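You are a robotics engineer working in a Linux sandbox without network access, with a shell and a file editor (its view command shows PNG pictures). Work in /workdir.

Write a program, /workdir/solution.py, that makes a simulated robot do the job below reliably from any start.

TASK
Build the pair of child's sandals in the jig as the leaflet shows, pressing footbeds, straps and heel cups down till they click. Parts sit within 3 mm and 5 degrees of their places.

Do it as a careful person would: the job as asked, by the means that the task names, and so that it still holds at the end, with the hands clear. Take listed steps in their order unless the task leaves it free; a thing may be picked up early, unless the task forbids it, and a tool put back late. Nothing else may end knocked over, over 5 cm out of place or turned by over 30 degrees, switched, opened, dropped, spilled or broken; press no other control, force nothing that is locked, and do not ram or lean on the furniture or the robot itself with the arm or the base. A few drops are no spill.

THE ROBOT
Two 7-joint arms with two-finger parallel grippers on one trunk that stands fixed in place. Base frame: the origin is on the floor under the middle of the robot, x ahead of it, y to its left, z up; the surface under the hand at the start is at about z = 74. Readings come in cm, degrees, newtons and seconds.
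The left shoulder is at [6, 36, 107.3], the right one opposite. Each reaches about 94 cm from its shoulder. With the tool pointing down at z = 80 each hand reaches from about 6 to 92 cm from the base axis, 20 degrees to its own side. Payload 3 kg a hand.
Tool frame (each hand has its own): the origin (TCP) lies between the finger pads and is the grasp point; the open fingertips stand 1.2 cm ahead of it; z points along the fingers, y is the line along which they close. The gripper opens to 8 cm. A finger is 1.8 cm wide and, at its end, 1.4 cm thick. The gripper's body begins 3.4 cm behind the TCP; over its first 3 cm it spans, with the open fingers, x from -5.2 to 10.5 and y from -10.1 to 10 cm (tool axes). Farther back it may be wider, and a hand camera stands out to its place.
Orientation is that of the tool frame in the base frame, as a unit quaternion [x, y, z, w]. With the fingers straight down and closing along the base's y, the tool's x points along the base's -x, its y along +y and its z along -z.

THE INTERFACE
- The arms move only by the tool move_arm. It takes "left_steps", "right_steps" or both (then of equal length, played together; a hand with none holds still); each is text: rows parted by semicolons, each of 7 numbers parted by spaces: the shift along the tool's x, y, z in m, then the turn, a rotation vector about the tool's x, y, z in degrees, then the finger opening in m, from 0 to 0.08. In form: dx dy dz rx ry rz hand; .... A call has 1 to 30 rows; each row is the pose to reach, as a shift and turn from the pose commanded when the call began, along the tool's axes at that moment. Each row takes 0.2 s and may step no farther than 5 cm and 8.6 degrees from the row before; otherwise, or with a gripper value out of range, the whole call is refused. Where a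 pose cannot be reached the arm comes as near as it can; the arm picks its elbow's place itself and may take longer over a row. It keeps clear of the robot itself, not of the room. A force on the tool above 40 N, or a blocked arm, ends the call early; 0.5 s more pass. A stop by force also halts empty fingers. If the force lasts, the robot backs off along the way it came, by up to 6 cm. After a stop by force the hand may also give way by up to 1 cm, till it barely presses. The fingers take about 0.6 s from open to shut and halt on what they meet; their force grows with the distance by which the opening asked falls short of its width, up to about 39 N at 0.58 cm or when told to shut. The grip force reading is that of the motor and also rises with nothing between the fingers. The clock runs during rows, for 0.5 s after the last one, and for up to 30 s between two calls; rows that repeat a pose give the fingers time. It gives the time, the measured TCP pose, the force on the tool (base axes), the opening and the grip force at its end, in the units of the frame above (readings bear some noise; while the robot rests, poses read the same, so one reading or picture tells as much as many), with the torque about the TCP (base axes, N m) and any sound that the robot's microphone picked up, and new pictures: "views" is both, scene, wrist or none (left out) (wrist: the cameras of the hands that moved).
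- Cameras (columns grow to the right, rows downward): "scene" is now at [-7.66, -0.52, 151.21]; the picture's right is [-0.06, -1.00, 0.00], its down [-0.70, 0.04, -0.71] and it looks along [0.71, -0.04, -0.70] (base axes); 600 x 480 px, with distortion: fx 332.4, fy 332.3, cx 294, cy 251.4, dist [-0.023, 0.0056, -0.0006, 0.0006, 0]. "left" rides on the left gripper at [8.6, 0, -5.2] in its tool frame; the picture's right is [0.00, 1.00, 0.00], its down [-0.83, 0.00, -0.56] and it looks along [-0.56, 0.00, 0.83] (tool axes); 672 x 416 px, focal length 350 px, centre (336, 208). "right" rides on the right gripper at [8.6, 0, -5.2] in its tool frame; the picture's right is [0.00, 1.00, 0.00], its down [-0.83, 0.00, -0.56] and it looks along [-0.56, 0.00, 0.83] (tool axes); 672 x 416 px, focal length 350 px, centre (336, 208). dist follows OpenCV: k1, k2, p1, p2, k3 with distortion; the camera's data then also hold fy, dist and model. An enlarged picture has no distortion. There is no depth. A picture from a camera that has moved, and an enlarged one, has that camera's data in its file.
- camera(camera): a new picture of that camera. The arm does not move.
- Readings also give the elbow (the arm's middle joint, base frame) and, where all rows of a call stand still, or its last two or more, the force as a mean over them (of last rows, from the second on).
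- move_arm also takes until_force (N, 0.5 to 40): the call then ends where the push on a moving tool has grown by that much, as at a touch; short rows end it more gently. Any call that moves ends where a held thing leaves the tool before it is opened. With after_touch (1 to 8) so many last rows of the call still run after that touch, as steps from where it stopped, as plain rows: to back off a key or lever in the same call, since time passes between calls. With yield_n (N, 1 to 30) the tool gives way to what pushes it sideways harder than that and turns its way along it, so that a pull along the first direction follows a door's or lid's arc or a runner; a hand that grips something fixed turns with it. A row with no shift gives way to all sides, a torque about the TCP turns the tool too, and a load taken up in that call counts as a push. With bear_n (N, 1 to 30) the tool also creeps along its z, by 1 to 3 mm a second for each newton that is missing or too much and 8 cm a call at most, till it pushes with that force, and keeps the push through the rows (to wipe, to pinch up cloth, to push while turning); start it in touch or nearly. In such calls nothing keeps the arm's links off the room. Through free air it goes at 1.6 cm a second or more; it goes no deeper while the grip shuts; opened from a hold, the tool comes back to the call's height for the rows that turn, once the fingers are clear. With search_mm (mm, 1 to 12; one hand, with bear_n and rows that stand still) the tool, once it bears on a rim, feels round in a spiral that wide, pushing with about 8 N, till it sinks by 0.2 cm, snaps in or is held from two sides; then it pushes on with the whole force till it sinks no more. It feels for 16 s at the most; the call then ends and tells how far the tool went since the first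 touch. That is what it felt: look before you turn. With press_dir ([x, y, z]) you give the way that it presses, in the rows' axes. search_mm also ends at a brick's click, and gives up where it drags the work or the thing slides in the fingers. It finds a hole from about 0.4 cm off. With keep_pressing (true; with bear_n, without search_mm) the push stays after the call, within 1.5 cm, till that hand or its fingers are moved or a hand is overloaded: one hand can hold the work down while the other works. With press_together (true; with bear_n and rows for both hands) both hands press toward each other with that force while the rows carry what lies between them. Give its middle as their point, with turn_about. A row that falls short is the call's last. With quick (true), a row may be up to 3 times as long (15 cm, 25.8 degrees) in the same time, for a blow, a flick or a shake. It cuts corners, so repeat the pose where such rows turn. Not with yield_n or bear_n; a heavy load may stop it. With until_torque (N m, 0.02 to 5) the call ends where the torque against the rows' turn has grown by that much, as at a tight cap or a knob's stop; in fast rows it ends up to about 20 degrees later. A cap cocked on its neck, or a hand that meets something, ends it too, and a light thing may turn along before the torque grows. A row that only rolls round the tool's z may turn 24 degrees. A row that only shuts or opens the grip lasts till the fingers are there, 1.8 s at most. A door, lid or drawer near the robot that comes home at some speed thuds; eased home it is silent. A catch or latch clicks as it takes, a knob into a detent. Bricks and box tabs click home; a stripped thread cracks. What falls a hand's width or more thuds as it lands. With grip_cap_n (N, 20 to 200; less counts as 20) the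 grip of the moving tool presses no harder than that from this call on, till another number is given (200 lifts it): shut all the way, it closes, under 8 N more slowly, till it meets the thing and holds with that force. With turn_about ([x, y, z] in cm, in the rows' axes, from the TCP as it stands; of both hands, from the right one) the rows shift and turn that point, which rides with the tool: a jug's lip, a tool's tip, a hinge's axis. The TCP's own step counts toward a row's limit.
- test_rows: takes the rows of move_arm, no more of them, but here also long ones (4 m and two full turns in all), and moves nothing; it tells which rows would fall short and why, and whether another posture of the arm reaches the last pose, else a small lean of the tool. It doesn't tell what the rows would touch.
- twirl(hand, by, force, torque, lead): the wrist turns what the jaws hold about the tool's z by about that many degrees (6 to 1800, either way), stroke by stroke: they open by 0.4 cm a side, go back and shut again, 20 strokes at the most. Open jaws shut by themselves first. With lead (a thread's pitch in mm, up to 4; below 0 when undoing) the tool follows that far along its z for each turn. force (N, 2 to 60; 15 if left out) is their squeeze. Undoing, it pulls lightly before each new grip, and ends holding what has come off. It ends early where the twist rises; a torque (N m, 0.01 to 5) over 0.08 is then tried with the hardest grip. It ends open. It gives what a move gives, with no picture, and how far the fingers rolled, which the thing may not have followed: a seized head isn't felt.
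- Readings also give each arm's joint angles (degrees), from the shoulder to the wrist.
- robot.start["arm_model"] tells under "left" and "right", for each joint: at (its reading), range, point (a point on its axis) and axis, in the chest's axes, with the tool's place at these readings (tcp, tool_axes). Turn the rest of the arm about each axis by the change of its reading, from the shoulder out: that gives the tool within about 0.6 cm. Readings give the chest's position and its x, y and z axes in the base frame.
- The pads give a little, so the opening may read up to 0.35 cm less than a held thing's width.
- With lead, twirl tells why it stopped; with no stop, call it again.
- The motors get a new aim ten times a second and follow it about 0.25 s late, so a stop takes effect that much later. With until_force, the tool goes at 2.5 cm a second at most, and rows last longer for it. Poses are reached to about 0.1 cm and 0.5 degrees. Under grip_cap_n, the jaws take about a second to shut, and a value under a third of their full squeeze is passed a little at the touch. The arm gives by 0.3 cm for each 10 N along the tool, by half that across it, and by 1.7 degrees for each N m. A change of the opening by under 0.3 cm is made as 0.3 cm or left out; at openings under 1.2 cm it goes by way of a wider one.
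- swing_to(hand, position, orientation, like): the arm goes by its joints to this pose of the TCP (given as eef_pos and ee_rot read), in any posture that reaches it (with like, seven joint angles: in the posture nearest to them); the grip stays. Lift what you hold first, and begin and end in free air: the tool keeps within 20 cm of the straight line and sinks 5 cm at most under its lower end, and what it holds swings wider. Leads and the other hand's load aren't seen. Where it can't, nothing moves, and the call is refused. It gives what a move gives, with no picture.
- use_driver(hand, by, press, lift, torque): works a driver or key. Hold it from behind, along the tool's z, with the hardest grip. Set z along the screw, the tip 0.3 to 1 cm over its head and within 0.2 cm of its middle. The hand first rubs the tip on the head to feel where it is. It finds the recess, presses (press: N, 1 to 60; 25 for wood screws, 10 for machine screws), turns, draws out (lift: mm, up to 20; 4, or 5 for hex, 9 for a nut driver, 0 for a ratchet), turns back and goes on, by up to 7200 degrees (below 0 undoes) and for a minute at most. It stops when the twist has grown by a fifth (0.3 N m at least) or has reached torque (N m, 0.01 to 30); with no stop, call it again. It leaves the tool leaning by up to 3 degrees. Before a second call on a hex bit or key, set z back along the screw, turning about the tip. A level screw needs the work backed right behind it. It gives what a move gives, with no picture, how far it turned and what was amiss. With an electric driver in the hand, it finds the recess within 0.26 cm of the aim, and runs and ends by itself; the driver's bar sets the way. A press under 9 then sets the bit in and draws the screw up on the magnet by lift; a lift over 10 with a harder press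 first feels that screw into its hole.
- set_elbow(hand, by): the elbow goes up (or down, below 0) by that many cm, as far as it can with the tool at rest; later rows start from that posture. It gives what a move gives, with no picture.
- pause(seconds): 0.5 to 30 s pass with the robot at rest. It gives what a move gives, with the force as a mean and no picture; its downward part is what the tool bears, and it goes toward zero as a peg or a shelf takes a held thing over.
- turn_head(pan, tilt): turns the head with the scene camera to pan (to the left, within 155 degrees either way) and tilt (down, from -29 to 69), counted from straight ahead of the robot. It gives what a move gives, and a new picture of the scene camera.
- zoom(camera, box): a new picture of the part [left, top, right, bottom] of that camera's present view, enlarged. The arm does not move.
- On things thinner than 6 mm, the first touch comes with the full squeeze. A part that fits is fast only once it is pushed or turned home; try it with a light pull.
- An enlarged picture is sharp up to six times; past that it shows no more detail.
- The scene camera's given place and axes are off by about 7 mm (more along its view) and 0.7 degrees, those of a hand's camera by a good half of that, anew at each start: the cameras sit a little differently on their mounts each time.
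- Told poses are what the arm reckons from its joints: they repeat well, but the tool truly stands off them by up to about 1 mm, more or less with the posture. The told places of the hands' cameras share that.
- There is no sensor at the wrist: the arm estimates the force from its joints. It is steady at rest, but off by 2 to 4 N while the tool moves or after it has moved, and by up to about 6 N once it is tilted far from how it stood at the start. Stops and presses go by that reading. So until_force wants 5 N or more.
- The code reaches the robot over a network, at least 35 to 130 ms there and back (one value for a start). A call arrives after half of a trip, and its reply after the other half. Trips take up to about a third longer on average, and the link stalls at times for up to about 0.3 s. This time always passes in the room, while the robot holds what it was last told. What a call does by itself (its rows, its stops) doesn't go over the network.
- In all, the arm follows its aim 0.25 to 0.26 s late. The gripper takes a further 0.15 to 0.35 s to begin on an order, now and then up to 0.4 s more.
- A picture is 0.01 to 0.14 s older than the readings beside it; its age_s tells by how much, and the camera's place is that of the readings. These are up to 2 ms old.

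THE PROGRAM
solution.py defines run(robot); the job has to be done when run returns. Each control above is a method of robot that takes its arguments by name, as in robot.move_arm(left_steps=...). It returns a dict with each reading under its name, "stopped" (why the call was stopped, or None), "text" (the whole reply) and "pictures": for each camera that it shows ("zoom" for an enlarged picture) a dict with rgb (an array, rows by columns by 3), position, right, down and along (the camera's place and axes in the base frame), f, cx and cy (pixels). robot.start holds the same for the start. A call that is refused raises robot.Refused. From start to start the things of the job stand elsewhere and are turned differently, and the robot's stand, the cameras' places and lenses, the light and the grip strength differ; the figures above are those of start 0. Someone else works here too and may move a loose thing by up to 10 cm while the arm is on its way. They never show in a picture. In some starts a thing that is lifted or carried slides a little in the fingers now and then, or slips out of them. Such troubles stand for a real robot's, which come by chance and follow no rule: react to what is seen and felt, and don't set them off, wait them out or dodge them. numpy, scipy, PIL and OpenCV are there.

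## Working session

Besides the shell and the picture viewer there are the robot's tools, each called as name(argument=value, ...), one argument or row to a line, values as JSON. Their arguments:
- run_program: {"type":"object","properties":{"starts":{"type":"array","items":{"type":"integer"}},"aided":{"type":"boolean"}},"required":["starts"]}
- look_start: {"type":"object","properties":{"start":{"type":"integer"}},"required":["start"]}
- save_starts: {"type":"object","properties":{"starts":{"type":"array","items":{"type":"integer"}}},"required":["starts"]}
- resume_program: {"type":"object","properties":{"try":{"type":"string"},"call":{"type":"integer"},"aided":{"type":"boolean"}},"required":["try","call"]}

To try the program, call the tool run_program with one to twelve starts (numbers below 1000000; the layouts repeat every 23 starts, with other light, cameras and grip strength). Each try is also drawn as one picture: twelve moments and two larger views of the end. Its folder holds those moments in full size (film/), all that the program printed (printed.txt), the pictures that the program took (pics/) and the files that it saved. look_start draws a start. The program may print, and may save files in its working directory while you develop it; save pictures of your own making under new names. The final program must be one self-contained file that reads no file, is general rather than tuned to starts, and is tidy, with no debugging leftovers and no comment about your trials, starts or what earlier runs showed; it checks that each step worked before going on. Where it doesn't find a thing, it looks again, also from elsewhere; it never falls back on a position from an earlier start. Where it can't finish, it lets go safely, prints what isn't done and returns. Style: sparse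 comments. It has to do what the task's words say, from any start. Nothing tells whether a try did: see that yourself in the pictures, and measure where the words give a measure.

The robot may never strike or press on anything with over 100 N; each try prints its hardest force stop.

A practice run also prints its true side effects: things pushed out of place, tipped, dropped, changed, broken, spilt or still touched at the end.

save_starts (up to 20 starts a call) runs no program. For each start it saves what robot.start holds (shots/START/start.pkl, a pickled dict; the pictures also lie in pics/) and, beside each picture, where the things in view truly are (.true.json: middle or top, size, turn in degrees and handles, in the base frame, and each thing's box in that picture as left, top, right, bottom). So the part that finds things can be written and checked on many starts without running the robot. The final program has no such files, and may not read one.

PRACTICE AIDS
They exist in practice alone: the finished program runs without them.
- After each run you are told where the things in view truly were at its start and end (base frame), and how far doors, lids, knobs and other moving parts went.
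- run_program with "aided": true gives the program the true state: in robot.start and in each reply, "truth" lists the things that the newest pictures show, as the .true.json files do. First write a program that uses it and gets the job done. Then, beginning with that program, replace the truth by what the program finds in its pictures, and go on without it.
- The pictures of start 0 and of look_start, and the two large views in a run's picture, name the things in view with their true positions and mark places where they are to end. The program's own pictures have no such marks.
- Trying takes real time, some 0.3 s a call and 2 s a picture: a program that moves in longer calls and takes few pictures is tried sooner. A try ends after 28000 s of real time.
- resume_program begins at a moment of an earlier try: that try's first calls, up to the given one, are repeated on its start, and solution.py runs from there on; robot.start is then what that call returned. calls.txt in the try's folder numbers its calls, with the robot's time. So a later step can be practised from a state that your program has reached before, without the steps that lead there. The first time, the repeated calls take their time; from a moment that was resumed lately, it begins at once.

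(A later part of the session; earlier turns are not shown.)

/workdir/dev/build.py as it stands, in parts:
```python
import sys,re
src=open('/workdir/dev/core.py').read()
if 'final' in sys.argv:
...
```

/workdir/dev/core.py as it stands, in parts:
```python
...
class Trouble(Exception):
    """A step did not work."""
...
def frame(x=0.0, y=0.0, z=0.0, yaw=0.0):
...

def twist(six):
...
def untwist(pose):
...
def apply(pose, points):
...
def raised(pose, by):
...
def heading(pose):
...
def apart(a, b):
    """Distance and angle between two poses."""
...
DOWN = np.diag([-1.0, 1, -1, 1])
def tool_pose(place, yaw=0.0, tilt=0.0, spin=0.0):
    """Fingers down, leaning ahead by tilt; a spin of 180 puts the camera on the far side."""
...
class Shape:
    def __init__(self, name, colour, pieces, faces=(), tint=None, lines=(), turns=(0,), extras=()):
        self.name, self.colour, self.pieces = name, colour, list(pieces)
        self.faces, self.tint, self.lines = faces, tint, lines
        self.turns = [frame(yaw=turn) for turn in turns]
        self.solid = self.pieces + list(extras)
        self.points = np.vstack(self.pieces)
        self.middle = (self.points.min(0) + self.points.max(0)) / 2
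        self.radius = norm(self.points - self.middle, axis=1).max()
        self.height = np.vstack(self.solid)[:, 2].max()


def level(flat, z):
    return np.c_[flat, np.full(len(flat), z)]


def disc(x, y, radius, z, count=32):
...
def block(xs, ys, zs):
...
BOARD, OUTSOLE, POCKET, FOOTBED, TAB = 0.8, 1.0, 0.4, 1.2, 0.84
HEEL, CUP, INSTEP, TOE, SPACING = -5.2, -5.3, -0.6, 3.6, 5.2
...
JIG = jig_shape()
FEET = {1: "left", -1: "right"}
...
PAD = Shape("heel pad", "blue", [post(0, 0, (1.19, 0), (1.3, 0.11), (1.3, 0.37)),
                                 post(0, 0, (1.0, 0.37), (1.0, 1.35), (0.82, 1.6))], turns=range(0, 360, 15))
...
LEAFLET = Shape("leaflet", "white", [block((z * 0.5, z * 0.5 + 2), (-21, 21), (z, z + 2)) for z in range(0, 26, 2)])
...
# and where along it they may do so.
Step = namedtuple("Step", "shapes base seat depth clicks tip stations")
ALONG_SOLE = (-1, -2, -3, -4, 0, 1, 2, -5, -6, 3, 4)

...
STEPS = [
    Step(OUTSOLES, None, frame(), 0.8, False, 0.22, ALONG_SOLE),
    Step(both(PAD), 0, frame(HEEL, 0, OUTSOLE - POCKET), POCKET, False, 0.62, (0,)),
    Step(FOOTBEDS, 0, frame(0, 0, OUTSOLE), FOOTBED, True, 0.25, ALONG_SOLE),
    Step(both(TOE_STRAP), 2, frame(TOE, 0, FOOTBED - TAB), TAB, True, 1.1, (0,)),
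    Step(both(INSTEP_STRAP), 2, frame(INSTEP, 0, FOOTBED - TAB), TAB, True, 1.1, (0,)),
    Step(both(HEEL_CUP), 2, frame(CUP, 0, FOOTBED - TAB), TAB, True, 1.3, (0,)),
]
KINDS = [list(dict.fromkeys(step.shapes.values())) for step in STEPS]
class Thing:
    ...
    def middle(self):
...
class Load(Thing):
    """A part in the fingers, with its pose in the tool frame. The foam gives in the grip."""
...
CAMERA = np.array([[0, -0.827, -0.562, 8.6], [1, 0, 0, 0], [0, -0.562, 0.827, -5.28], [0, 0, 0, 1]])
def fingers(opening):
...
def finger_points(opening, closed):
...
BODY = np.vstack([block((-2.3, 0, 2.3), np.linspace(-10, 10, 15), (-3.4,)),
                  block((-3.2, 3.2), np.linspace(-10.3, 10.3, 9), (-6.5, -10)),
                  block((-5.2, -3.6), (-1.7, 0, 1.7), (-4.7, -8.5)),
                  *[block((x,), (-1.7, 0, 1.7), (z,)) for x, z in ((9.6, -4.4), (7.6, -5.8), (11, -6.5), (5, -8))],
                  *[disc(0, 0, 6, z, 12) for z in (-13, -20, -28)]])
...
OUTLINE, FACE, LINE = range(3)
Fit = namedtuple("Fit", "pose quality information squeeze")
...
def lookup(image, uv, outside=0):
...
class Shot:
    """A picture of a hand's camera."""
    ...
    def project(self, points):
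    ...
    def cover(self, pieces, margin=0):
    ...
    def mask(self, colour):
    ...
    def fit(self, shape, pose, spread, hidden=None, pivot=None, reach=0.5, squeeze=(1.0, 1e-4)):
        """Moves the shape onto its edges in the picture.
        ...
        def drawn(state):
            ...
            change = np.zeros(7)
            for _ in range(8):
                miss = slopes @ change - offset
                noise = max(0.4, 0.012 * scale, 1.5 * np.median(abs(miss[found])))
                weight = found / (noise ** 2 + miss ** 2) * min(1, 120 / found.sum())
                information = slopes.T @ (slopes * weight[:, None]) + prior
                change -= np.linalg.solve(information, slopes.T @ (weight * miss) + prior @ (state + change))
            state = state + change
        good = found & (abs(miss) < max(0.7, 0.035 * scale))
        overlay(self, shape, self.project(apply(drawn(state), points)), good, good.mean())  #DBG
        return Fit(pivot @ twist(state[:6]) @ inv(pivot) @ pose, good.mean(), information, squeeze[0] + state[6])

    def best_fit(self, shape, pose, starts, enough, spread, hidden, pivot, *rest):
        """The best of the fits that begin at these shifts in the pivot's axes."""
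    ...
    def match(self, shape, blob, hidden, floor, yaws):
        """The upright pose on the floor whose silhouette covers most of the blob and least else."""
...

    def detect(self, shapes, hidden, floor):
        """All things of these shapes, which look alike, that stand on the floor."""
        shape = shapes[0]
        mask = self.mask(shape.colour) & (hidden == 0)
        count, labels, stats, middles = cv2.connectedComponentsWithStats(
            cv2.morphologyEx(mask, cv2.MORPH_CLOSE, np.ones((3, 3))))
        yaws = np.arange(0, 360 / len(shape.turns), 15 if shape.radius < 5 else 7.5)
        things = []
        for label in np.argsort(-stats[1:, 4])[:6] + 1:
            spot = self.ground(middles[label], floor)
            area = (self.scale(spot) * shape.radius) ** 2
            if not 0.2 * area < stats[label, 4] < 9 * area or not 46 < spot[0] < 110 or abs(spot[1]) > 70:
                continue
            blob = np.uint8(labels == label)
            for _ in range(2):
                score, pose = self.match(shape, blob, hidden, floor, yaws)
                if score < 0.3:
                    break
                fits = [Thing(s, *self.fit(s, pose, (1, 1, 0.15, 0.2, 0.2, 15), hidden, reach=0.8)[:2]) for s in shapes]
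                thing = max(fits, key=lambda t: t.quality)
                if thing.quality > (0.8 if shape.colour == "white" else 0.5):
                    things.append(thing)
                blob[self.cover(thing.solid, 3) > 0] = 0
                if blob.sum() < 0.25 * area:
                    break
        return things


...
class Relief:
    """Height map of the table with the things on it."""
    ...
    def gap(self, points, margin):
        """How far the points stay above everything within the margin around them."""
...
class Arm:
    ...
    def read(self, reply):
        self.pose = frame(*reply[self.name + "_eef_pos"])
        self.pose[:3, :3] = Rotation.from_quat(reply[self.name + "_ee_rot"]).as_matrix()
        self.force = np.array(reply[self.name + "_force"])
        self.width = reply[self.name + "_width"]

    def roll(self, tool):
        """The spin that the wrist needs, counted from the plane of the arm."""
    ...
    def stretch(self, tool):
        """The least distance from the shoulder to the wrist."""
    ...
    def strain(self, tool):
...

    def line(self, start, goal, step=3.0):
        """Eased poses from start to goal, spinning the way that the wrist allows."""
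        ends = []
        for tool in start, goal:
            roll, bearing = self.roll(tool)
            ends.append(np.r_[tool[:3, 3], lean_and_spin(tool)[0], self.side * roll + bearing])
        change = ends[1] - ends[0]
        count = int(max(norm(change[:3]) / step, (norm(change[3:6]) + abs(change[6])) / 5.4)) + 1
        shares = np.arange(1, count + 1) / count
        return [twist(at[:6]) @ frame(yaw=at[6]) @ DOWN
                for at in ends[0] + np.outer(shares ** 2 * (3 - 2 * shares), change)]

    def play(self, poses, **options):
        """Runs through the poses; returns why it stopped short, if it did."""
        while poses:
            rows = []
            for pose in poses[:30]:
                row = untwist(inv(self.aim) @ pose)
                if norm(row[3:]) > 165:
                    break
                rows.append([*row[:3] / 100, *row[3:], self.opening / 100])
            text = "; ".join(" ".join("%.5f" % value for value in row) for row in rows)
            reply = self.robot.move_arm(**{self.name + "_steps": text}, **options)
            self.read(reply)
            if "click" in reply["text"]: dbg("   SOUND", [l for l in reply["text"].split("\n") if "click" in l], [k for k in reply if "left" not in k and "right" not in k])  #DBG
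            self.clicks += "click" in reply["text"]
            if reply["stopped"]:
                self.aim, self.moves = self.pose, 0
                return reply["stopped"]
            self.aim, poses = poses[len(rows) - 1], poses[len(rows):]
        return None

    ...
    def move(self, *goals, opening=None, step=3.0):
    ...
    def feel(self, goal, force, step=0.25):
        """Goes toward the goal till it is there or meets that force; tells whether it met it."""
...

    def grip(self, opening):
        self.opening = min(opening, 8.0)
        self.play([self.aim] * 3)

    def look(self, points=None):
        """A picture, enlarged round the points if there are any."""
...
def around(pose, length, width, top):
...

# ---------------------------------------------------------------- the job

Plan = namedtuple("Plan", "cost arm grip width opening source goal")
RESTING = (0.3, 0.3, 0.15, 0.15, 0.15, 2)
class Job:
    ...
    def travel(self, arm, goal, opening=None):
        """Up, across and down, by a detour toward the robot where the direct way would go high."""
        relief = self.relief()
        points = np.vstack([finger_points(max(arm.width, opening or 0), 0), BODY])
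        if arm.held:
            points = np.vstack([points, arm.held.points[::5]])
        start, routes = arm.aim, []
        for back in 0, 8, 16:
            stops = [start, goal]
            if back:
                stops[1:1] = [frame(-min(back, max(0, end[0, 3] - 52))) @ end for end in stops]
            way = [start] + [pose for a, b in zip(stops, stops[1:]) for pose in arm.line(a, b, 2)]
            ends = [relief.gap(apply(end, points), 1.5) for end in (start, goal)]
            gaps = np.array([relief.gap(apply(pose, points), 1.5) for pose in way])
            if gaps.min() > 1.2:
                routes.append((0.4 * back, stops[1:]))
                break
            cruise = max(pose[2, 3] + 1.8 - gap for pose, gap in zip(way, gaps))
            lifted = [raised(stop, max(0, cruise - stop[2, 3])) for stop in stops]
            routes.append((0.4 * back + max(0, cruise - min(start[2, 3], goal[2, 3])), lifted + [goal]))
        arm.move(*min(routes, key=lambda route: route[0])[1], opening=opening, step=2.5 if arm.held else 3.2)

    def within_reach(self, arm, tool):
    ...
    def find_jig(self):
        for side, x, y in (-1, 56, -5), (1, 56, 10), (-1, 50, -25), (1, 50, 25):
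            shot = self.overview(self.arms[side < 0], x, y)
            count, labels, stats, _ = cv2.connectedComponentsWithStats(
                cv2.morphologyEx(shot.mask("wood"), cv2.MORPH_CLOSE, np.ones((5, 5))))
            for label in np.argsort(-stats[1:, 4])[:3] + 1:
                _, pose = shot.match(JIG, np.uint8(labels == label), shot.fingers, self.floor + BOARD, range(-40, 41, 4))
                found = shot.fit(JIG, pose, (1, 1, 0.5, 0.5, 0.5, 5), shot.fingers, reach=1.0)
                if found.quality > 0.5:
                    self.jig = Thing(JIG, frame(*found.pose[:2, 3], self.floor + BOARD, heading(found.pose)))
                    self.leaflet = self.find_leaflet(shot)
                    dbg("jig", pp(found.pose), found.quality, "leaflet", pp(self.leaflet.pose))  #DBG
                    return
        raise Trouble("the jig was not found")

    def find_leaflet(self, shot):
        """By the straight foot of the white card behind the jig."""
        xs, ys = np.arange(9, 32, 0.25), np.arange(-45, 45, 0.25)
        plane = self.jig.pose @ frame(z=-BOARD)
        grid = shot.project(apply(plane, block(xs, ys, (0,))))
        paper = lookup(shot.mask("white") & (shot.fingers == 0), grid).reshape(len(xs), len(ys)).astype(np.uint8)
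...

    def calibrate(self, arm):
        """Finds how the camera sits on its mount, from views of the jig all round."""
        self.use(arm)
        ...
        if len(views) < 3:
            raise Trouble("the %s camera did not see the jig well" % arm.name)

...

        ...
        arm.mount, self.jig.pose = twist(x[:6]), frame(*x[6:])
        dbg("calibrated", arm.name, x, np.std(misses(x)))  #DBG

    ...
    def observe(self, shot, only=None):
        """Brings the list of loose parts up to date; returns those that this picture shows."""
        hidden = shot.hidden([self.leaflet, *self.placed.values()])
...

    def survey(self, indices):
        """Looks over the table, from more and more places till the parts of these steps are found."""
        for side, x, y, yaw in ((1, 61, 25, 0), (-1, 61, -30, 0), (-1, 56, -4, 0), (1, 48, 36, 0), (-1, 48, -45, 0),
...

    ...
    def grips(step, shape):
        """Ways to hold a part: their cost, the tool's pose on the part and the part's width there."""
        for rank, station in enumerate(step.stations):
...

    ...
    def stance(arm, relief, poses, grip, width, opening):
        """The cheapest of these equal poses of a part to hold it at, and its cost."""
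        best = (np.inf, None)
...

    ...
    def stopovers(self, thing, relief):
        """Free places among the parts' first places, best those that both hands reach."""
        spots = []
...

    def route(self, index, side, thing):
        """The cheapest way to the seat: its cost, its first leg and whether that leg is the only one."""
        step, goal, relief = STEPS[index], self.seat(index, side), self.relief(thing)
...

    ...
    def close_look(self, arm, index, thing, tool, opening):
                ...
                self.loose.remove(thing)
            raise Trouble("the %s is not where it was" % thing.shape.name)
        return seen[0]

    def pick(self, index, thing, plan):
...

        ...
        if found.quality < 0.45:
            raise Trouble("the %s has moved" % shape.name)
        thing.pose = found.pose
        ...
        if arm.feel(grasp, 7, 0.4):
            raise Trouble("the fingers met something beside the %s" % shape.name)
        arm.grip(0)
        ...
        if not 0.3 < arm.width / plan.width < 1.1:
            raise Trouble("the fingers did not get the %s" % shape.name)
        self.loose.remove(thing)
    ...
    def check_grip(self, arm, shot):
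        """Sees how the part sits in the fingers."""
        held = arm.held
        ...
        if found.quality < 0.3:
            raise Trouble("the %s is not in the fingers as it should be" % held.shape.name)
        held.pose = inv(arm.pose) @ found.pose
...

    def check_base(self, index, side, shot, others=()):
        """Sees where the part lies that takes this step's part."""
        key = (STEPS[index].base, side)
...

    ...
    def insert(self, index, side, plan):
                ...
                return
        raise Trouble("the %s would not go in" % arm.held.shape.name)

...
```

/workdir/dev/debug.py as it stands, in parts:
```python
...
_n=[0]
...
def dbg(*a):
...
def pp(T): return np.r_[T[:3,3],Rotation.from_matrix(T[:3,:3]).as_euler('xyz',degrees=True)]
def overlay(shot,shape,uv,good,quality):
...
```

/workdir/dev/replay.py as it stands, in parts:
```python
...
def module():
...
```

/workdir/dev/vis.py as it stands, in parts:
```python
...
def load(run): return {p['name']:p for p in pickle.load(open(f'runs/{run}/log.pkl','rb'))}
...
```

```bash
cd /workdir && cp dev/core.py dev/core_v1.py && python3 - <<'E'
s=open('dev/core.py').read()

# --- quality of fits with faces, seated shapes
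s=s.replace('''        good = found & (abs(miss) < max(0.7, 0.035 * scale))
        overlay(self, shape, self.project(apply(drawn(state), points)), good, good.mean())  #DBG
        return Fit(pivot @ twist(state[:6]) @ inv(pivot) @ pose, good.mean(), information, squeeze[0] + state[6])
''','''        good = found & (abs(miss) < max(0.7, 0.035 * scale))
        quality = np.average(good, weights=np.where((kind == OUTLINE) & (shape.colour == "white"), 0.25, 1))
        overlay(self, shape, self.project(apply(drawn(state), points)), good, quality)  #DBG
        return Fit(pivot @ twist(state[:6]) @ inv(pivot) @ pose, quality, information, squeeze[0] + state[6])
''')
s=s.replace('''(0.8 if shape.colour == "white" else 0.5)''','''(0.75 if shape.colour == "white" else 0.5)''')
s=s.replace('''        self.height = np.vstack(self.solid)[:, 2].max()
''','''        self.height = np.vstack(self.solid)[:, 2].max()

    def above(self, z):
        """What shows of it when it is sunk that deep."""
        pieces = [np.maximum(piece, [-np.inf, -np.inf, z]) for piece in self.pieces if piece[:, 2].max() > z - 0.05]
        return Shape(self.name, self.colour, pieces, self.faces, self.tint)
''')
s=s.replace('''    def detect(self, shapes, hidden, floor):''','''    def shows(self, thing, hidden):
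        """The share of the thing's silhouette that has its colour; None where most is out of sight."""
        uv = self.project(thing.points)
        inside = self.cover([apply(thing.pose, piece) for piece in thing.shape.pieces]) > 0
        free = inside & (hidden == 0)
        if lookup(np.ones_like(hidden), uv).mean() < 0.7 or free.sum() <= 0.7 * inside.sum():
            return None
        return self.mask(thing.shape.colour)[free].mean()

    def detect(self, shapes, hidden, floor):''')
s=s.replace('''Step = namedtuple("Step", "shapes base seat depth clicks tip stations")''','''Step = namedtuple("Step", "shapes base seat depth clicks tips stations")''')
s=s.replace("False, 0.22, ALONG_SOLE","False, (0.22,), ALONG_SOLE").replace("False, 0.62, (0,)","False, (0.62, 0.85), (0,)").replace("True, 0.25, ALONG_SOLE","True, (0.25,), ALONG_SOLE")
s=s.replace("frame(TOE, 0, FOOTBED - TAB), TAB, True, 1.1, (0,)","frame(TOE, 0, FOOTBED - TAB), TAB, True, (1.1, 1.45, 1.8), (0,)")
s=s.replace("frame(INSTEP, 0, FOOTBED - TAB), TAB, True, 1.1, (0,)","frame(INSTEP, 0, FOOTBED - TAB), TAB, True, (1.15, 1.6, 2.1, 2.65), (0,)")
s=s.replace("frame(CUP, 0, FOOTBED - TAB), TAB, True, 1.3, (0,)","frame(CUP, 0, FOOTBED - TAB), TAB, True, (1.3, 1.7, 2.15, 2.65), (0.1,)")
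s=s.replace("ALONG_SOLE = (-1, -2, -3, -4, 0, 1, 2, -5, -6, 3, 4)","ALONG_SOLE = (-1, -3, -2, -4, 0, 1, 2, -5, 3, -6, 4)")
s=s.replace('''            if "click" in reply["text"]: dbg("   SOUND", [l for l in reply["text"].split("\\n") if "click" in l], [k for k in reply if "left" not in k and "right" not in k])  #DBG
            self.clicks += "click" in reply["text"]
''','''            self.clicks += any(sound in str(reply.get("heard")) for sound in ("snap", "click"))
''')
s=s.replace('''        self.width = reply[self.name + "_width"]
''','''        self.width = reply[self.name + "_width"]
        self.joints = reply[self.name + "_joint angles"]
''')
s=s.replace('''    def grip(self, opening):''','''    def raise_elbow(self):
        if abs(self.joints[2]) > 25:
            try:
                self.read(self.robot.set_elbow(hand=self.name, by=20))
            except self.robot.Refused:
                pass

    def grip(self, opening):''')
s=s.replace('''        self.play([self.aim] * 3)
''','''        for _ in range(3):
            if not self.play([self.aim] * 3):
                break
''')
a=s.index("# ---------------------------------------------------------------- the job")
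s=s[:a]+open('/dev/stdin').read() if False else s[:a]
open('dev/head.py','w').write(s)
E
cat > dev/job.py <<'E'
# ---------------------------------------------------------------- the job

Plan = namedtuple("Plan", "cost arm grip width opening source goal")
NO_PLAN = Plan(np.inf, *[None] * 6)
RESTING = (0.3, 0.3, 0.05, 0.15, 0.15, 2)
LOOKOUTS = ((1, 61, 25, 0), (-1, 61, -30, 0), (-1, 58, -4, 0), (1, 52, 36, 0), (-1, 52, -42, 0),
            (1, 68, 28, -35), (-1, 68, -32, 35), (1, 48, 5, 0))


def upright(pose, z):
    return frame(*pose[:2, 3], z, heading(pose))


class Job:
    def __init__(self, robot):
        self.arms = [Arm(robot, side) for side in FEET]
        self.troubles = (Trouble, robot.Refused)
        self.floor = 74.0
        self.jig = self.leaflet = self.field = None
        self.loose, self.placed, self.shunned = [], {}, []

    # ---- getting about

    def relief(self, without=None, extra=()):
        things = [self.jig, self.leaflet, *self.loose, *self.placed.values(), *extra]
        return Relief(self.floor, [thing for thing in things if thing and thing is not without])

    def use(self, arm):
        for other in self.arms:
            if other is not arm:
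                self.park(other)
        arm.raise_elbow()

    def park(self, arm):
        rest = tool_pose((60, 39 * arm.side, self.floor + 22))
        if norm(arm.pose[:3, 3] - rest[:3, 3]) > 2:
            spin = arm.roll(arm.pose)[0] < -110
            self.travel(arm, rest @ frame(yaw=160 * arm.side * spin))

    def travel(self, arm, goal, opening=None):
        """Up, across and down, by a detour toward the robot where the direct way would go high."""
        relief = self.relief()
        points = np.vstack([finger_points(max(arm.width, opening or 0), 0), BODY])
        if arm.held:
            points = np.vstack([points, arm.held.points[::5]])
        start, routes = arm.aim, []
        for back in 0, 8, 16:
            stops = [start, goal]
            if back:
                stops[1:1] = [frame(-min(back, max(0, end[0, 3] - 52))) @ end for end in stops]
            way = [start] + [pose for a, b in zip(stops, stops[1:]) for pose in arm.line(a, b, 2)]
            gaps = np.array([relief.gap(apply(pose, points), 1.5) for pose in way])
            if gaps.min() > 1.2:
                routes.append((0.4 * back, stops[1:]))
                break
            cruise = max(pose[2, 3] + 1.8 - gap for pose, gap in zip(way, gaps))
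            lifted = [raised(stop, max(0, cruise - stop[2, 3])) for stop in stops]
            routes.append((0.4 * back + max(0, cruise - min(start[2, 3], goal[2, 3])), lifted + [goal]))
        arm.move(*min(routes, key=lambda route: route[0])[1], opening=opening, step=2.5 if arm.held else 3.2)

    # ---- finding things

    def overview(self, side, x, y, yaw):
        arm = self.arms[side < 0]
        self.use(arm)
        self.travel(arm, arm.within_reach(tool_pose((x, y, self.floor + 26), yaw, 12)), 8)
        return arm.look()

    def find_jig(self):
        for lookout in (-1, 56, -5, 0), (1, 56, 10, 0), *LOOKOUTS:
            shot = self.overview(*lookout)
            _, labels, stats, _ = cv2.connectedComponentsWithStats(
                cv2.morphologyEx(shot.mask("wood"), cv2.MORPH_CLOSE, np.ones((5, 5))))
            for label in np.argsort(-stats[1:, 4])[:3] + 1:
                _, pose = shot.match(JIG, np.uint8(labels == label), shot.fingers, self.floor + BOARD, range(-40, 41, 4))
                found = shot.fit(JIG, pose, (1, 1, 0.5, 0.5, 0.5, 5), shot.fingers, reach=1.0)
                if found.quality > 0.6:
                    self.jig = Thing(JIG, upright(found.pose, self.floor + BOARD))
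                    self.leaflet = self.find_leaflet(shot)
                    dbg("jig", pp(found.pose), found.quality, "leaflet", pp(self.leaflet.pose))  #DBG
                    return
        raise Trouble("the jig was not found")

    def find_leaflet(self, shot):
        """By the straight foot of the white card behind the jig."""
        xs, ys = np.arange(9, 32, 0.25), np.arange(-45, 45, 0.25)
        plane = self.jig.pose @ frame(z=-BOARD)
        grid = shot.project(apply(plane, block(xs, ys, (0,))))
        paper = np.uint8(lookup(shot.mask("white") & (shot.fingers == 0), grid).reshape(len(xs), len(ys)))
        paper = cv2.morphologyEx(paper, cv2.MORPH_CLOSE, np.ones((5, 5)))
        first = cv2.morphologyEx(paper, cv2.MORPH_OPEN, np.ones((9, 9))).argmax(0)
        foot = np.c_[xs[first], ys][first > 0]
        best = (0, None, None)
        for yaw in range(-30, 31) if len(foot) else ():
            turned = apply(frame(yaw=-yaw), level(foot, 0))
            near = abs(turned[:, :1] - turned[:, 0]) < 0.4
            row = near[near.sum(1).argmax()]
            if row.sum() > best[0]:
                best = (row.sum(), yaw, turned[row])
        count, yaw, points = best
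        if count < 60:
            return Thing(LEAFLET, plane @ frame(12.5))
        low, high = np.percentile(points[:, 1], (1, 99))
        dbg("leaflet", count, low, high)  #DBG
        return Thing(LEAFLET, plane @ frame(yaw=yaw) @ frame(points[:, 0].mean() - 0.5, (low + high) / 2))

    def calibrate(self, arm):
        """Finds how the camera sits on its mount, from views of the jig all round."""
        self.use(arm)
        views = []
        for tilt, spin, distance, aside in ((10, 0, 29, 13), (10, 0, 29, -11), (0, 0, 20, 0), (12, 90, 24, 0),
                                            (12, 180, 21, 4), (28, 180, 26, -5)):
            tool = tool_pose((0, 0, 0), heading(self.jig.pose), tilt, -arm.side * spin)
            aimed = apply(tool @ CAMERA, np.array([0, -0.08, 1]) * distance) - [0, aside * arm.side, 0]
            try:
                self.travel(arm, arm.within_reach(frame(*self.jig.pose[:3, 3] - aimed) @ tool), 8)
            except self.troubles:
                continue
            shot = arm.look(self.jig.points)
            found = shot.fit(JIG, self.jig.pose, (2, 2, 2, 2, 2, 3), shot.fingers, reach=1.2)
            found = shot.fit(JIG, found.pose, (2, 2, 2, 2, 2, 3), shot.fingers, reach=0.3)
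            if found.quality < 0.85: dbg("  view", pp(found.pose), found.quality)  #DBG
            if found.quality > 0.55:
                doubt = inv(found.information)[:6, :6] + np.diag([0.03] * 3 + [0.04] * 3) ** 2
                views.append((shot.told, shot.view @ found.pose, np.linalg.cholesky(inv(doubt)).T))
        if len(views) < 3:
            raise Trouble("the %s camera did not see the jig well" % arm.name)

        def misses(x):
            seen = [weight @ untwist(inv(frame(*x[6:])) @ told @ twist(x[:6]) @ jig) for told, jig, weight in views]
            return np.r_[np.concatenate(seen), x[:6] / 0.4, (x[8] - self.floor - BOARD) / 0.15]

        start = np.r_[np.zeros(6), self.jig.pose[:3, 3], heading(self.jig.pose)]
        x = least_squares(misses, start, loss="soft_l1", f_scale=2).x
        arm.mount, self.jig.pose = twist(x[:6]), frame(*x[6:])
        dbg("calibrated", arm.name, len(views), x, np.std(misses(x)))  #DBG
        return x[8] - BOARD

    def open_sides(self, index):
        return [side for side in FEET if (index, side) not in self.placed]

    def lying(self, index):
        return [thing for thing in self.loose if thing.shape in KINDS[index]]

    def observe(self, shot):
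        """Brings the list of loose parts up to date; returns those that this picture shows."""
        hidden = shot.hidden([self.leaflet, *self.placed.values()])
        seen = []
        for index, step in enumerate(STEPS):
            sides = self.open_sides(index)
            if not sides:
                continue
            shapes = list(dict.fromkeys(step.shapes[side] for side in sides))
            fresh = sorted(shot.detect(shapes, hidden, self.floor), key=lambda thing: -thing.quality)
            old = self.lying(index)
            self.loose = [thing for thing in self.loose if thing not in old]
            keep = []
            for thing in fresh + old:
                if all(norm(thing.middle - other.middle) > 2 for other in keep):
                    share = 1 if thing in fresh else shot.shows(thing, hidden | shot.hidden(self.loose))
                    if share is None or share > 0.4:
                        keep.append(thing)
            self.loose += keep[:len(sides) + 1]
            seen += [thing for thing in self.loose if thing in fresh]
        return seen

    def survey(self, indices):
        """Looks over the table, from more and more places till the parts of these steps are found."""
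        for lookout in LOOKOUTS:
            if all(len(self.lying(index)) >= len(self.open_sides(index)) for index in indices):
                break
            self.observe(self.overview(*lookout))
        for t in self.loose if len(indices) > 1 else (): dbg("   .", t.shape.name, t.middle, heading(t.pose), t.quality)  #DBG

    # ---- planning

    def seat(self, index, side):
        step = STEPS[index]
        if step.base is None:
            return self.jig.pose @ frame(0, side * SPACING)
        return self.placed[step.base, side].pose @ step.seat

    @staticmethod
    def grips(step, shape):
        """Ways to hold a part: their cost, the tool's pose on the part and the part's width there."""
        ways = []
        for (rank, station), (height, tip) in product(enumerate(step.stations), enumerate(step.tips)):
            span = shape.points[abs(shape.points[:, 0] - station) < 0.9 + 0.3 * (shape.radius < 5), 1]
            if shape is PAD:
                span = np.array([-1.0, 1.0])
            for tilt, spin in product(range(-40, 41, 5), (0, 180)):
                lift = 0.9 * (np.cos(np.radians(tilt)) + abs(np.sin(np.radians(tilt))))
                grip = tool_pose((station, (span.max() + span.min()) / 2, tip + lift), 0, tilt, spin) @ frame(z=-0.3)
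                ways.append((0.5 * rank + 1.5 * height ** 2 + (tilt / 10) ** 2, grip, np.ptp(span)))
        return sorted(ways, key=lambda way: way[0])

    def stance(self, arm, relief, poses, grip, width, opening):
        """The cheapest of these equal poses of a part to hold it at, and its cost."""
        best = (np.inf, None)
        for pose in poses:
            tool = pose @ grip
            cost = arm.strain(tool)
            if cost < best[0]:
                tips, body = apply(tool, finger_points(opening, width)), apply(tool, BODY)
                if relief.gap(tips, 0.2) > 0.1 and relief.gap(body, 0.6) > 0.4:
                    cost += 3 * (relief.gap(tips, 0.6) < 0.1) + 3 * (relief.gap(body, 1.6) < 0.9)
                    cost += sum(4 for other, bad in self.shunned if other is arm and np.dot(apart(tool, bad), (1, 0.2)) < 1.9)
                    best = min(best, (cost + abs(arm.roll(tool)[0] + 60) / 200, pose), key=lambda b: b[0])
        return best

    def plan(self, step, shape, source, goal, relief):
        best = NO_PLAN
        sources, goals = ([pose @ turn for turn in shape.turns] for pose in (source, goal))
        for (cost, grip, width), arm, play in product(self.grips(step, shape), self.arms, (1.4, 0.6)):
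            cost += 3 * (play < 1)
            if cost < best.cost:
                first, start = self.stance(arm, relief, sources, grip, width, width + play)
                if cost + first < best.cost:
                    second, end = self.stance(arm, relief, goals, grip, width, width + 0.6)
                    if cost + first + second < best.cost:
                        best = Plan(cost + first + second, arm, grip, width, width + play, start, end)
        return best

    def stopovers(self, shape, relief):
        """Free places among the parts' first places, best those that both hands reach."""
        spots = []
        for x, y in product(np.arange(50, 82, 2.0), np.arange(-40, 41, 2.0)):
            pose = frame(x, y, self.floor, heading(self.jig.pose))
            if cv2.pointPolygonTest(self.field, (x, y), True) > shape.radius / 2 - 2:
                if relief.gap(apply(pose, level(shape.points[::3, :2], 0)), 2.4) > -0.1:
                    spots.append((max(arm.stretch(raised(pose, 2) @ DOWN) for arm in self.arms), x, y, pose))
        chosen = []
        for _, _, _, pose in sorted(spots, key=lambda spot: spot[:3]):
            if len(chosen) < 8 and all(apart(pose, other)[0] > 4.5 for other in chosen):
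                chosen.append(pose)
        return chosen

    def route(self, index, side, thing, relief):
        """The cheapest way to the seat: its cost, its first leg and whether that leg is the only one."""
        step, goal = STEPS[index], self.seat(index, side)
        direct = self.plan(step, thing.shape, thing.pose, goal, relief)
        best = (direct.cost, direct, True)
        for spot in self.stopovers(thing.shape, relief) if direct.cost > 16 else ():
            first = self.plan(step, thing.shape, thing.pose, spot, relief)
            if first.cost + 10 < best[0]:
                cost = first.cost + 10 + self.plan(step, thing.shape, spot, goal, relief).cost
                if cost < best[0]:
                    best = (cost, first, False)
        return best

    def choose(self, index):
        """The part and the foot to do next, so that the other one of the pair is not hemmed in."""
        step = STEPS[index]
        pairs = [(side, thing) for side in self.open_sides(index) for thing in self.lying(index)
                 if thing.shape is step.shapes[side]]
        best = (np.inf, None)
        for side, thing in pairs:
            cost, plan, direct = self.route(index, side, thing, self.relief(thing))
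            seated = [Thing(thing.shape, self.seat(index, side))]
            if cost < best[0]:
                cost += min([self.route(index, -side, other, self.relief(other, seated))[0] for foot, other in pairs
                             if foot != side and other is not thing] + [100])
                best = min(best, (cost, (side, thing, plan, direct)), key=lambda b: b[0])
        if best[1] is None:
            raise Trouble("no %s can be reached" % step.shapes[self.open_sides(index)[0]].name)
        return best[1]

    # ---- handling

    def pick(self, index, thing, plan):
        arm, shape = plan.arm, thing.shape

        def grasp_at(pose):
            if shape is PAD:
                return frame(*pose[:2, 3], self.floor, heading(plan.source)) @ plan.grip
            pose = min((pose @ turn for turn in shape.turns), key=lambda p: apart(p, plan.source)[1])
            return upright(pose, self.floor) @ plan.grip

        self.use(arm)
        self.travel(arm, raised(grasp_at(thing.pose), 10), 8)
        seen = [t for t in self.observe(arm.look()) if t.shape is shape and norm(t.middle - thing.middle) < 1.5]
        if not seen:
            self.loose = [other for other in self.loose if other is not thing]
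            raise Trouble("the %s is not where it was" % shape.name)
        thing, hover = seen[0], max(3, shape.height)
        relief, grasp = self.relief(thing), grasp_at(thing.pose)
        if relief.gap(apply(grasp, finger_points(plan.opening, plan.width)), 0.1) < 0 or relief.gap(apply(grasp, BODY), 0.2) < 0:
            raise Trouble("the %s is hemmed in" % shape.name)
        arm.move(raised(grasp, hover), opening=plan.opening)
        shot = arm.look(around(thing.pose, shape.radius, 4, shape.height))
        found = shot.fit(shape, upright(thing.pose, self.floor), RESTING, shot.fingers)
        dbg("pick", shape.name, arm.name, thing.quality, pp(found.pose), found.quality)  #DBG
        if found.quality < 0.55:
            self.observe(arm.look())
            raise Trouble("the %s has moved" % shape.name)
        thing.pose = found.pose
        grasp = grasp_at(found.pose)
        arm.move(raised(grasp, hover - 0.6))
        if arm.feel(grasp, 7, 0.4):
            raise Trouble("the fingers met something beside the %s" % shape.name)
        arm.grip(0)
        if not 0.3 < arm.width / plan.width < 1.1:
            arm.grip(plan.opening)
            raise Trouble("the fingers did not get the %s" % shape.name)
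        self.loose.remove(thing)
        arm.held = held = Load(shape, inv(plan.grip), plan.width)
        shot, pivot = arm.look(thing.points), frame(*arm.pose[:3, 3], heading(arm.pose))
        found = shot.best_fit(shape, arm.pose @ held.pose, [frame(x) for x in (0, 0.6, -0.6)], 0.85,
                              (0.3, 0.1, 0.02, 0.2, 0.2, 1.5), shot.fingers, pivot, 0.4, (held.squeeze(arm), 0.02))
        dbg("  gripped", untwist(inv(arm.pose) @ found.pose @ plan.grip), found.quality, arm.width, found.squeeze - held.squeeze(arm))  #DBG
        held.pose, held.quality, held.bias = inv(arm.pose) @ found.pose, found.quality, found.squeeze - held.squeeze(arm)
        arm.move(raised(grasp, 2.5), step=1.0)

    def check_grip(self, arm, shot):
        """Sees how the part sits in the fingers."""
        held = arm.held
        if arm.width < 0.3 * held.width:
            raise Trouble("the %s has slipped out" % held.shape.name)
        pose, squeeze = arm.pose @ held.pose, held.squeeze(arm)
        found = shot.fit(held.shape, pose, (0.02, 0.05, 0.02, 0.5, 0.3, 0.7), shot.fingers, arm.pose, 0.12, (squeeze, 0.015))
        dbg("  grip", untwist(inv(arm.pose) @ found.pose @ inv(held.pose)), found.quality, arm.width, found.squeeze - squeeze)  #DBG
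        if found.quality < min(0.7, held.quality - 0.2):
            starts = [twist([x, 0, z, 0, turn, 0]) for turn in (0, 8, -8) for x, z in ((0, 0), (0, 0.6), (0.6, 0), (-0.6, 0))]
            other = shot.best_fit(held.shape, pose, starts, 0.85, (0.4, 0.05, 0.4, 1, 8, 1), shot.fingers, arm.pose, 0.45, (squeeze, 0.003))
            dbg("  SLID?", untwist(inv(arm.pose) @ other.pose @ inv(held.pose)), other.quality, other.quality > found.quality + 0.15)  #DBG
            if other.quality > found.quality + 0.15:
                found = other
        if found.quality < 0.3:
            raise Trouble("the %s is not in the fingers as it should be" % held.shape.name)
        held.pose = inv(arm.pose) @ found.pose
        return Thing(held.shape, found.pose)

    def check_base(self, index, side, shot, others=()):
        """Sees where the part lies that takes this step's part."""
        key = (STEPS[index].base, side)
        base = self.placed.get(key, self.jig)
        above = [t for k, t in self.placed.items() if base is self.jig or k[0] > key[0]]
        found = shot.fit(base.shape, base.pose, (0.15, 0.15, 0.02, 0.05, 0.05, 0.5), shot.hidden([*above, *others]), reach=0.3)
        dbg("  base", base.shape.name, untwist(inv(base.pose) @ found.pose), found.quality)  #DBG
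        if found.quality > 0.55:
            base.pose = upright(found.pose, base.pose[2, 3])

    def release(self, arm):
        arm.grip(arm.held.width + 0.6)
        arm.held = None
        arm.move(raised(arm.pose, 1.5), raised(arm.pose, 8), step=1.5)

    def set_down(self, arm, spot):
        self.travel(arm, raised(spot @ inv(arm.held.pose), 2))
        self.check_grip(arm, arm.look(apply(arm.pose, arm.held.points)))
        self.lower(arm, spot)

    def lower(self, arm, spot):
        tool = spot @ inv(arm.held.pose)
        arm.move(raised(tool, 0.8))
        arm.feel(raised(tool, -0.5), 5, 0.15)
        self.loose.append(Thing(arm.held.shape, spot))
        self.release(arm)

    def insert(self, index, side, plan):
        arm, step, shape = plan.arm, STEPS[index], plan.arm.held.shape
        turn = inv(self.seat(index, side)) @ plan.goal

        def seated():
            return self.seat(index, side) @ turn @ inv(arm.held.pose)

        def inspect(base=True):
            shot = arm.look(np.vstack([apply(arm.pose, arm.held.points), around(self.seat(index, side), 3, 4, 1)]))
            held = self.check_grip(arm, shot)
            if base:
                self.check_base(index, side, shot, [held])

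        def report(word):  #DBG
            dbg("  " + word, untwist(inv(self.seat(index, side)) @ arm.pose @ arm.held.pose @ inv(turn)), arm.force)  #DBG

        # A footbed would hide its outsole, so it waits beside it for the first look.
        covers = shape in KINDS[2]
        aside = self.jig.pose[:3, 1] * 6.5 * arm.side * covers
        self.travel(arm, frame(*aside) @ raised(seated(), step.depth + 2 + 1.5 * covers))
        inspect()
        for nudge in 0, 0, 0.14, -0.14:
            self.descend(arm, raised(seated(), step.depth + 0.8))
            inspect(not covers)
            tool = frame(*self.jig.pose[:3, 0] * nudge) @ seated()
            arm.play([raised(tool, step.depth + 0.5)] * 2)
            tool = frame(*(tool[:2, 3] - arm.pose[:2, 3]) * 0.6) @ tool
            arm.play([raised(tool, step.depth + 0.2)] * 2)
            report("at")  #DBG
            clicks = arm.clicks
            arm.feel(raised(tool, -0.6), 8, 0.12)
            report("in")  #DBG
            if arm.pose[2, 3] - tool[2, 3] < step.depth * 0.55:
                for force in (18, 28, 36) if step.clicks else ():
                    if arm.clicks == clicks:
                        arm.feel(raised(tool, -2.4), force, 0.12)
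                        report("pressed %d" % force)  #DBG
                self.placed[index, side] = Thing(shape, self.seat(index, side))
                self.release(arm)
                return arm.clicks > clicks
            dbg("  MISSED")  #DBG
        raise Trouble("the %s would not go in" % shape.name)

    @staticmethod
    def descend(arm, goal):
        arm.move(raised(goal, max(0, arm.aim[2, 3] - goal[2, 3])), goal, step=2.0)

    def verify(self, arm, index, side):
        step, thing = STEPS[index], self.placed[index, side]
        shot = arm.look(around(thing.pose, thing.shape.radius + 1, 4, thing.shape.height))
        if index != 2:
            self.check_base(index, side, shot)
        seat = self.seat(index, side)
        shape = thing.shape if thing.shape.faces else thing.shape.above(step.depth)
        found = shot.fit(shape, seat, (0.15, 0.15, 0.15, 1, 1, 2), shot.fingers, reach=0.35)
        dbg("verify", thing.shape.name, side, untwist(inv(seat) @ found.pose), found.quality)  #DBG
        thing.pose = seat
        if found.quality > 0.55 and shape.faces:
            thing.pose = upright(found.pose, seat[2, 3])

    def recover(self):
        """Empties the hands and lifts them."""
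        for arm in self.arms:
            if arm.held and arm.width > 0.3 * arm.held.width:
                relief, shape = self.relief(), arm.held.shape
                grip = inv(arm.held.pose)
                arm.move(raised(arm.pose, 3), step=1.5)
                spots = [spot @ turn for spot in self.stopovers(shape, relief) for turn in shape.turns]
                _, spot = self.stance(arm, relief, spots, grip, arm.held.width, arm.held.width + 0.6)
                if spot is not None:
                    self.travel(arm, raised(spot @ grip, 2))
                    self.lower(arm, spot)
            arm.held = None
            if arm.pose[2, 3] < self.floor + 12:
                arm.move(frame(z=self.floor + 13 - arm.pose[2, 3]) @ arm.pose, step=1.5)

    def advance(self, index):
        self.survey([index])
        side, thing, plan, direct = self.choose(index)
        dbg("PLAN", thing.shape.name, side, plan.cost, direct, plan.arm.name, pp(plan.grip)[[0, 2, 4, 5]], plan.opening, _n[0])  #DBG
        try:
            self.pick(index, thing, plan)
            if not direct:
                return self.set_down(plan.arm, plan.goal)
            clicked = self.insert(index, side, plan)
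        except self.troubles:
            self.shunned.append((plan.arm, plan.source @ plan.grip))
            raise
        if STEPS[index].clicks and not clicked: dbg("  NO CLICK")  #DBG
        self.verify(plan.arm, index, side)

    def run(self):
        self.find_jig()
        self.floor = np.mean([self.calibrate(arm) for arm in self.arms[::-1]])
        self.jig.pose = upright(self.jig.pose, self.floor + BOARD)
        self.survey(range(len(STEPS)))
        self.field = cv2.convexHull(np.vstack([t.points[:, :2] for t in [self.jig, *self.loose]]).astype(np.float32))
        for index in range(len(STEPS)):
            failures = 0
            while self.open_sides(index):
                try:
                    self.advance(index)
                except self.troubles as trouble:
                    dbg("TROUBLE", trouble, _n[0])  #DBG
                    failures += 1
                    self.recover()
                    if failures > 5:
                        raise
        for arm in self.arms:
            self.park(arm)


def run(robot):
    Job(robot).run()
E
python3 - <<'E'
s=open('/workdir/dev/head.py').read()
s=s.replace('''    def line(self, start, goal, step=3.0):''','''    def within_reach(self, tool):
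        while self.stretch(tool) > 69.5:
            back = self.shoulder - tool[:3, 3]
            tool = frame(*back / norm(back)) @ tool
        return tool

    def line(self, start, goal, step=3.0):''')
open('/workdir/dev/core.py','w').write(s+open('/workdir/dev/job.py').read())
E
rm dev/head.py dev/job.py
cat > dev/t_plan.py <<'E'
"""plans every layout offline from the true poses; optional jitter of one part"""
import sys,os,pickle,json,time,types; sys.path.insert(0,'/workdir/dev')
import numpy as np,replay
g=replay.module(); globals().update({k:v for k,v in g.items() if not k.startswith('__')}); os.makedirs('/tmp/rp',exist_ok=True); os.chdir('/tmp/rp')
names=['outsole','pad','footbed','toe','instep','cup']
def setup(s):
    st=pickle.load(open(f'/workdir/shots/{s}/start.pkl','rb'));rb=types.SimpleNamespace(start=st,Refused=KeyError)
    job=Job(rb); T={}
    for c in ('scene','left','right'):
        for o in json.load(open(f'/workdir/shots/{s}/pics/000_{c}.true.json'))['things']: T[(o['name'],tuple(o['centre']))]=o
    for o in T.values():
        for i,n in enumerate(names):
            if n in o['name']:
                sh=STEPS[i].shapes[-1 if 'right' in o['name'] else 1]
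                job.loose.append(Thing(sh,frame(*o['centre'][:2],74,o['yaw']+90)@frame(*-sh.middle[:2])))
    best=None
    for arm in job.arms:
        shot=Shot(st['pictures'][arm.name],arm)
        _,labels,stats,_=cv2.connectedComponentsWithStats(cv2.morphologyEx(shot.mask("wood"),cv2.MORPH_CLOSE,np.ones((5,5))))
        for label in np.argsort(-stats[1:,4])[:3]+1:
            _,pose=shot.match(JIG,np.uint8(labels==label),shot.fingers,74.8,range(-20,21,4))
            f=shot.fit(JIG,pose,(1,1,.5,.5,.5,5),shot.fingers,reach=1.)
            if abs(f.pose[1,3])<25 and (best is None or f.quality>best[0].quality): best=(f,shot)
    job.jig=Thing(JIG,upright(best[0].pose,74.8)); job.leaflet=job.find_leaflet(best[1])
    job.field=cv2.convexHull(np.vstack([t.points[:,:2] for t in [job.jig,*job.loose]]).astype(np.float32))
    return job
def simulate(job):
    out=[]
    for i in range(6):
        for _ in range(6):
            if not job.open_sides(i): break
            try: side,thing,plan,direct=job.choose(i)
            except Trouble as e:
                out.append('FAIL '+str(e)+str([t.middle.round() for t in job.lying(i)]))
                for side in job.open_sides(i): job.placed[i,side]=Thing(STEPS[i].shapes[side],job.seat(i,side))
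                job.loose=[t for t in job.loose if t not in job.lying(i)]; break
            out.append('%s%s%.0f%s'%(names[i][:2],plan.arm.name[0].upper(),plan.cost,'' if direct else '>'))
            job.loose.remove(thing)
            if direct: job.placed[i,side]=Thing(thing.shape,job.seat(i,side))
            else: job.loose.append(Thing(thing.shape,plan.goal))
    return out
if __name__=='__main__':
  g['dbg']=lambda *a:None
  for s in map(int,sys.argv[1:]):
    job=setup(s); t0=time.time(); out=simulate(job)
    print(s,pp(job.jig.pose)[[0,1,5]].round(),(inv(job.jig.pose)@job.leaflet.pose)[:2,3].round(),'%.0fs'%(time.time()-t0),*out,flush=True)
E
(OVER=0 python3 dev/t_plan.py $(seq 0 11) > /tmp/p1 2>&1 & OVER=0 python3 dev/t_plan.py $(seq 12 22) > /tmp/p2 2>&1; wait); cat /tmp/p1 /tmp/p2
```

```text
0 [74. -4.  1.] [ 17. -16.] 3s ouL1 ouR1 paL0 paL0 foR1 foR1 toL7 toL23 inR1 inR5 cuR1 cuR4
1 [75. -8.  0.] [14. 10.] 6s ouL1 ouR1 paL0 paL2 foR7 foR1 toL5 toL2> toR1 inR9 FAIL no instep strap can be reached[array([ 87., -25.,  76.])] cuR1 cuR1
2 [75. -1.  5.] [ 15. -11.] 2s ouL1 ouR2 paL0 paL0 foR2 foR1 toL12 toL2 inR3 inR3 cuR1 cuR1
3 [75.  3.  6.] [16.  4.] 1s ouL1 ouL2 paL0 paL0 foR8 foR1 toL1 toL6 inR13 inR5 cuR1 cuR1
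4 [75. -6. -0.] [16.  8.] 4s ouL1 ouR1 paL0 paL1 foR5 foR1 toL4 toL1> toR1 inR10 inR1 cuR1 cuR1
5 [73. -5.  1.] [13.  6.] 2s ouL1 ouR2 paL0 paL0 foR1 foR1 toL2 toL12 inR4 inR1 cuR1 cuR6
6 [74. -2.  4.] [ 19. -12.] 2s ouL1 ouR1 paL0 paL0 foR1 foR1 toL1 toL10 inR1 inR2 cuR1 cuR1
7 [ 75. -10.  -4.] [14. -8.] 6s ouL2 ouR2 paL0 paL3 foR1 foR1 toL23 toL3> toR1 inR4 inR3 cuR1 cuR1
8 [75. -4.  2.] [15. -0.] 5s ouL1 ouR7 paL0 paL1 foR1 foR1 toL3 toL1> toR1 inR13 FAIL no instep strap can be reached[array([ 92., -29.,  76.])] cuR1 cuR1
9 [ 75. -12.  -3.] [14.  2.] 5s ouR2 ouR1 paL0 paL5 foR1 foR1 toL15 toL1> toR1 inR6 inR1 cuR1 cuR1
10 [76. -1.  4.] [15. -9.] 2s ouL1 ouR3 paL0 paL1 foR4 foR1 toL2 toL14 inR7 inR1 cuR1 cuR1
11 [76. -7. -0.] [13. -1.] 4s ouL5 ouR1 paL0 paL3 foR2 foR1 toL6 toL2> toR1 inR3 inR1 cuR1 cuR1
12 [75.  1.  4.] [15. 10.] 3s ouL1 ouR2 paL0 paL1 foR2 foR1 toL1 toL9 inR2 inR19 cuR1 cuR1
13 [74. -9. -3.] [16.  7.] 4s ouL1 ouR2 paL0 paL2 foR1 foR1 toL8 toL2> toR1 inR1 inR5 cuR1 cuR1
14 [75. -9. -2.] [17.  9.] 4s ouL2 ouR1 paL0 paL2 foR2 foR1 toL9 toL2> toR1 inR1 inR2 cuR1 cuR2
15 [ 76. -11.  -5.] [17. -3.] 5s ouL2 ouR1 paL0 paL5 foR4 foR1 toL17 toL6> toR1 inR2 FAIL no instep strap can be reached[] cuR1 cuR1
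16 [ 73. -10.  -3.] [16.  9.] 3s ouL1 ouR1 paL0 paR0 foR2 foR1 toL5 toL2> toR1 inR1 inR1 cuR1 cuR1
17 [76. -3.  2.] [19. -1.] 3s ouL1 ouR3 paL0 paL1 foR2 foR1 toL26 toL3 inR2 inR4 cuR1 cuR1
18 [ 74. -14.  -7.] [17.  0.] 4s ouL2 ouR1 paL0 paR0 foR2 foR1 toL15 toL5> toR1 inR1 inR1 cuR1 cuR1
19 [ 76. -13.  -4.] [13.  6.] 7s ouR2 ouR11> ouR1 paL1 paL7 foR1 foR1 toL15 toL1> toR1 inR5 inR1 cuR1 cuR9
20 [74. -3.  2.] [13. 21.] 2s ouL1 ouR1 paL0 paL0 foR1 foR1 toL2 toL11 inR2 inR5 cuR1 cuR1
21 [75. -2.  4.] [15. -4.] 2s ouL1 ouR2 paL0 paL0 foR2 foR1 toL12 toL2 inR3 inR9 cuR1 cuR1
22 [75.  3.  6.] [17. -1.] 4s ouL1 ouL12 paL0 paL0 foR2 foR1 toL6 toL16 inR20 inR3 cuR1 cuR1
```

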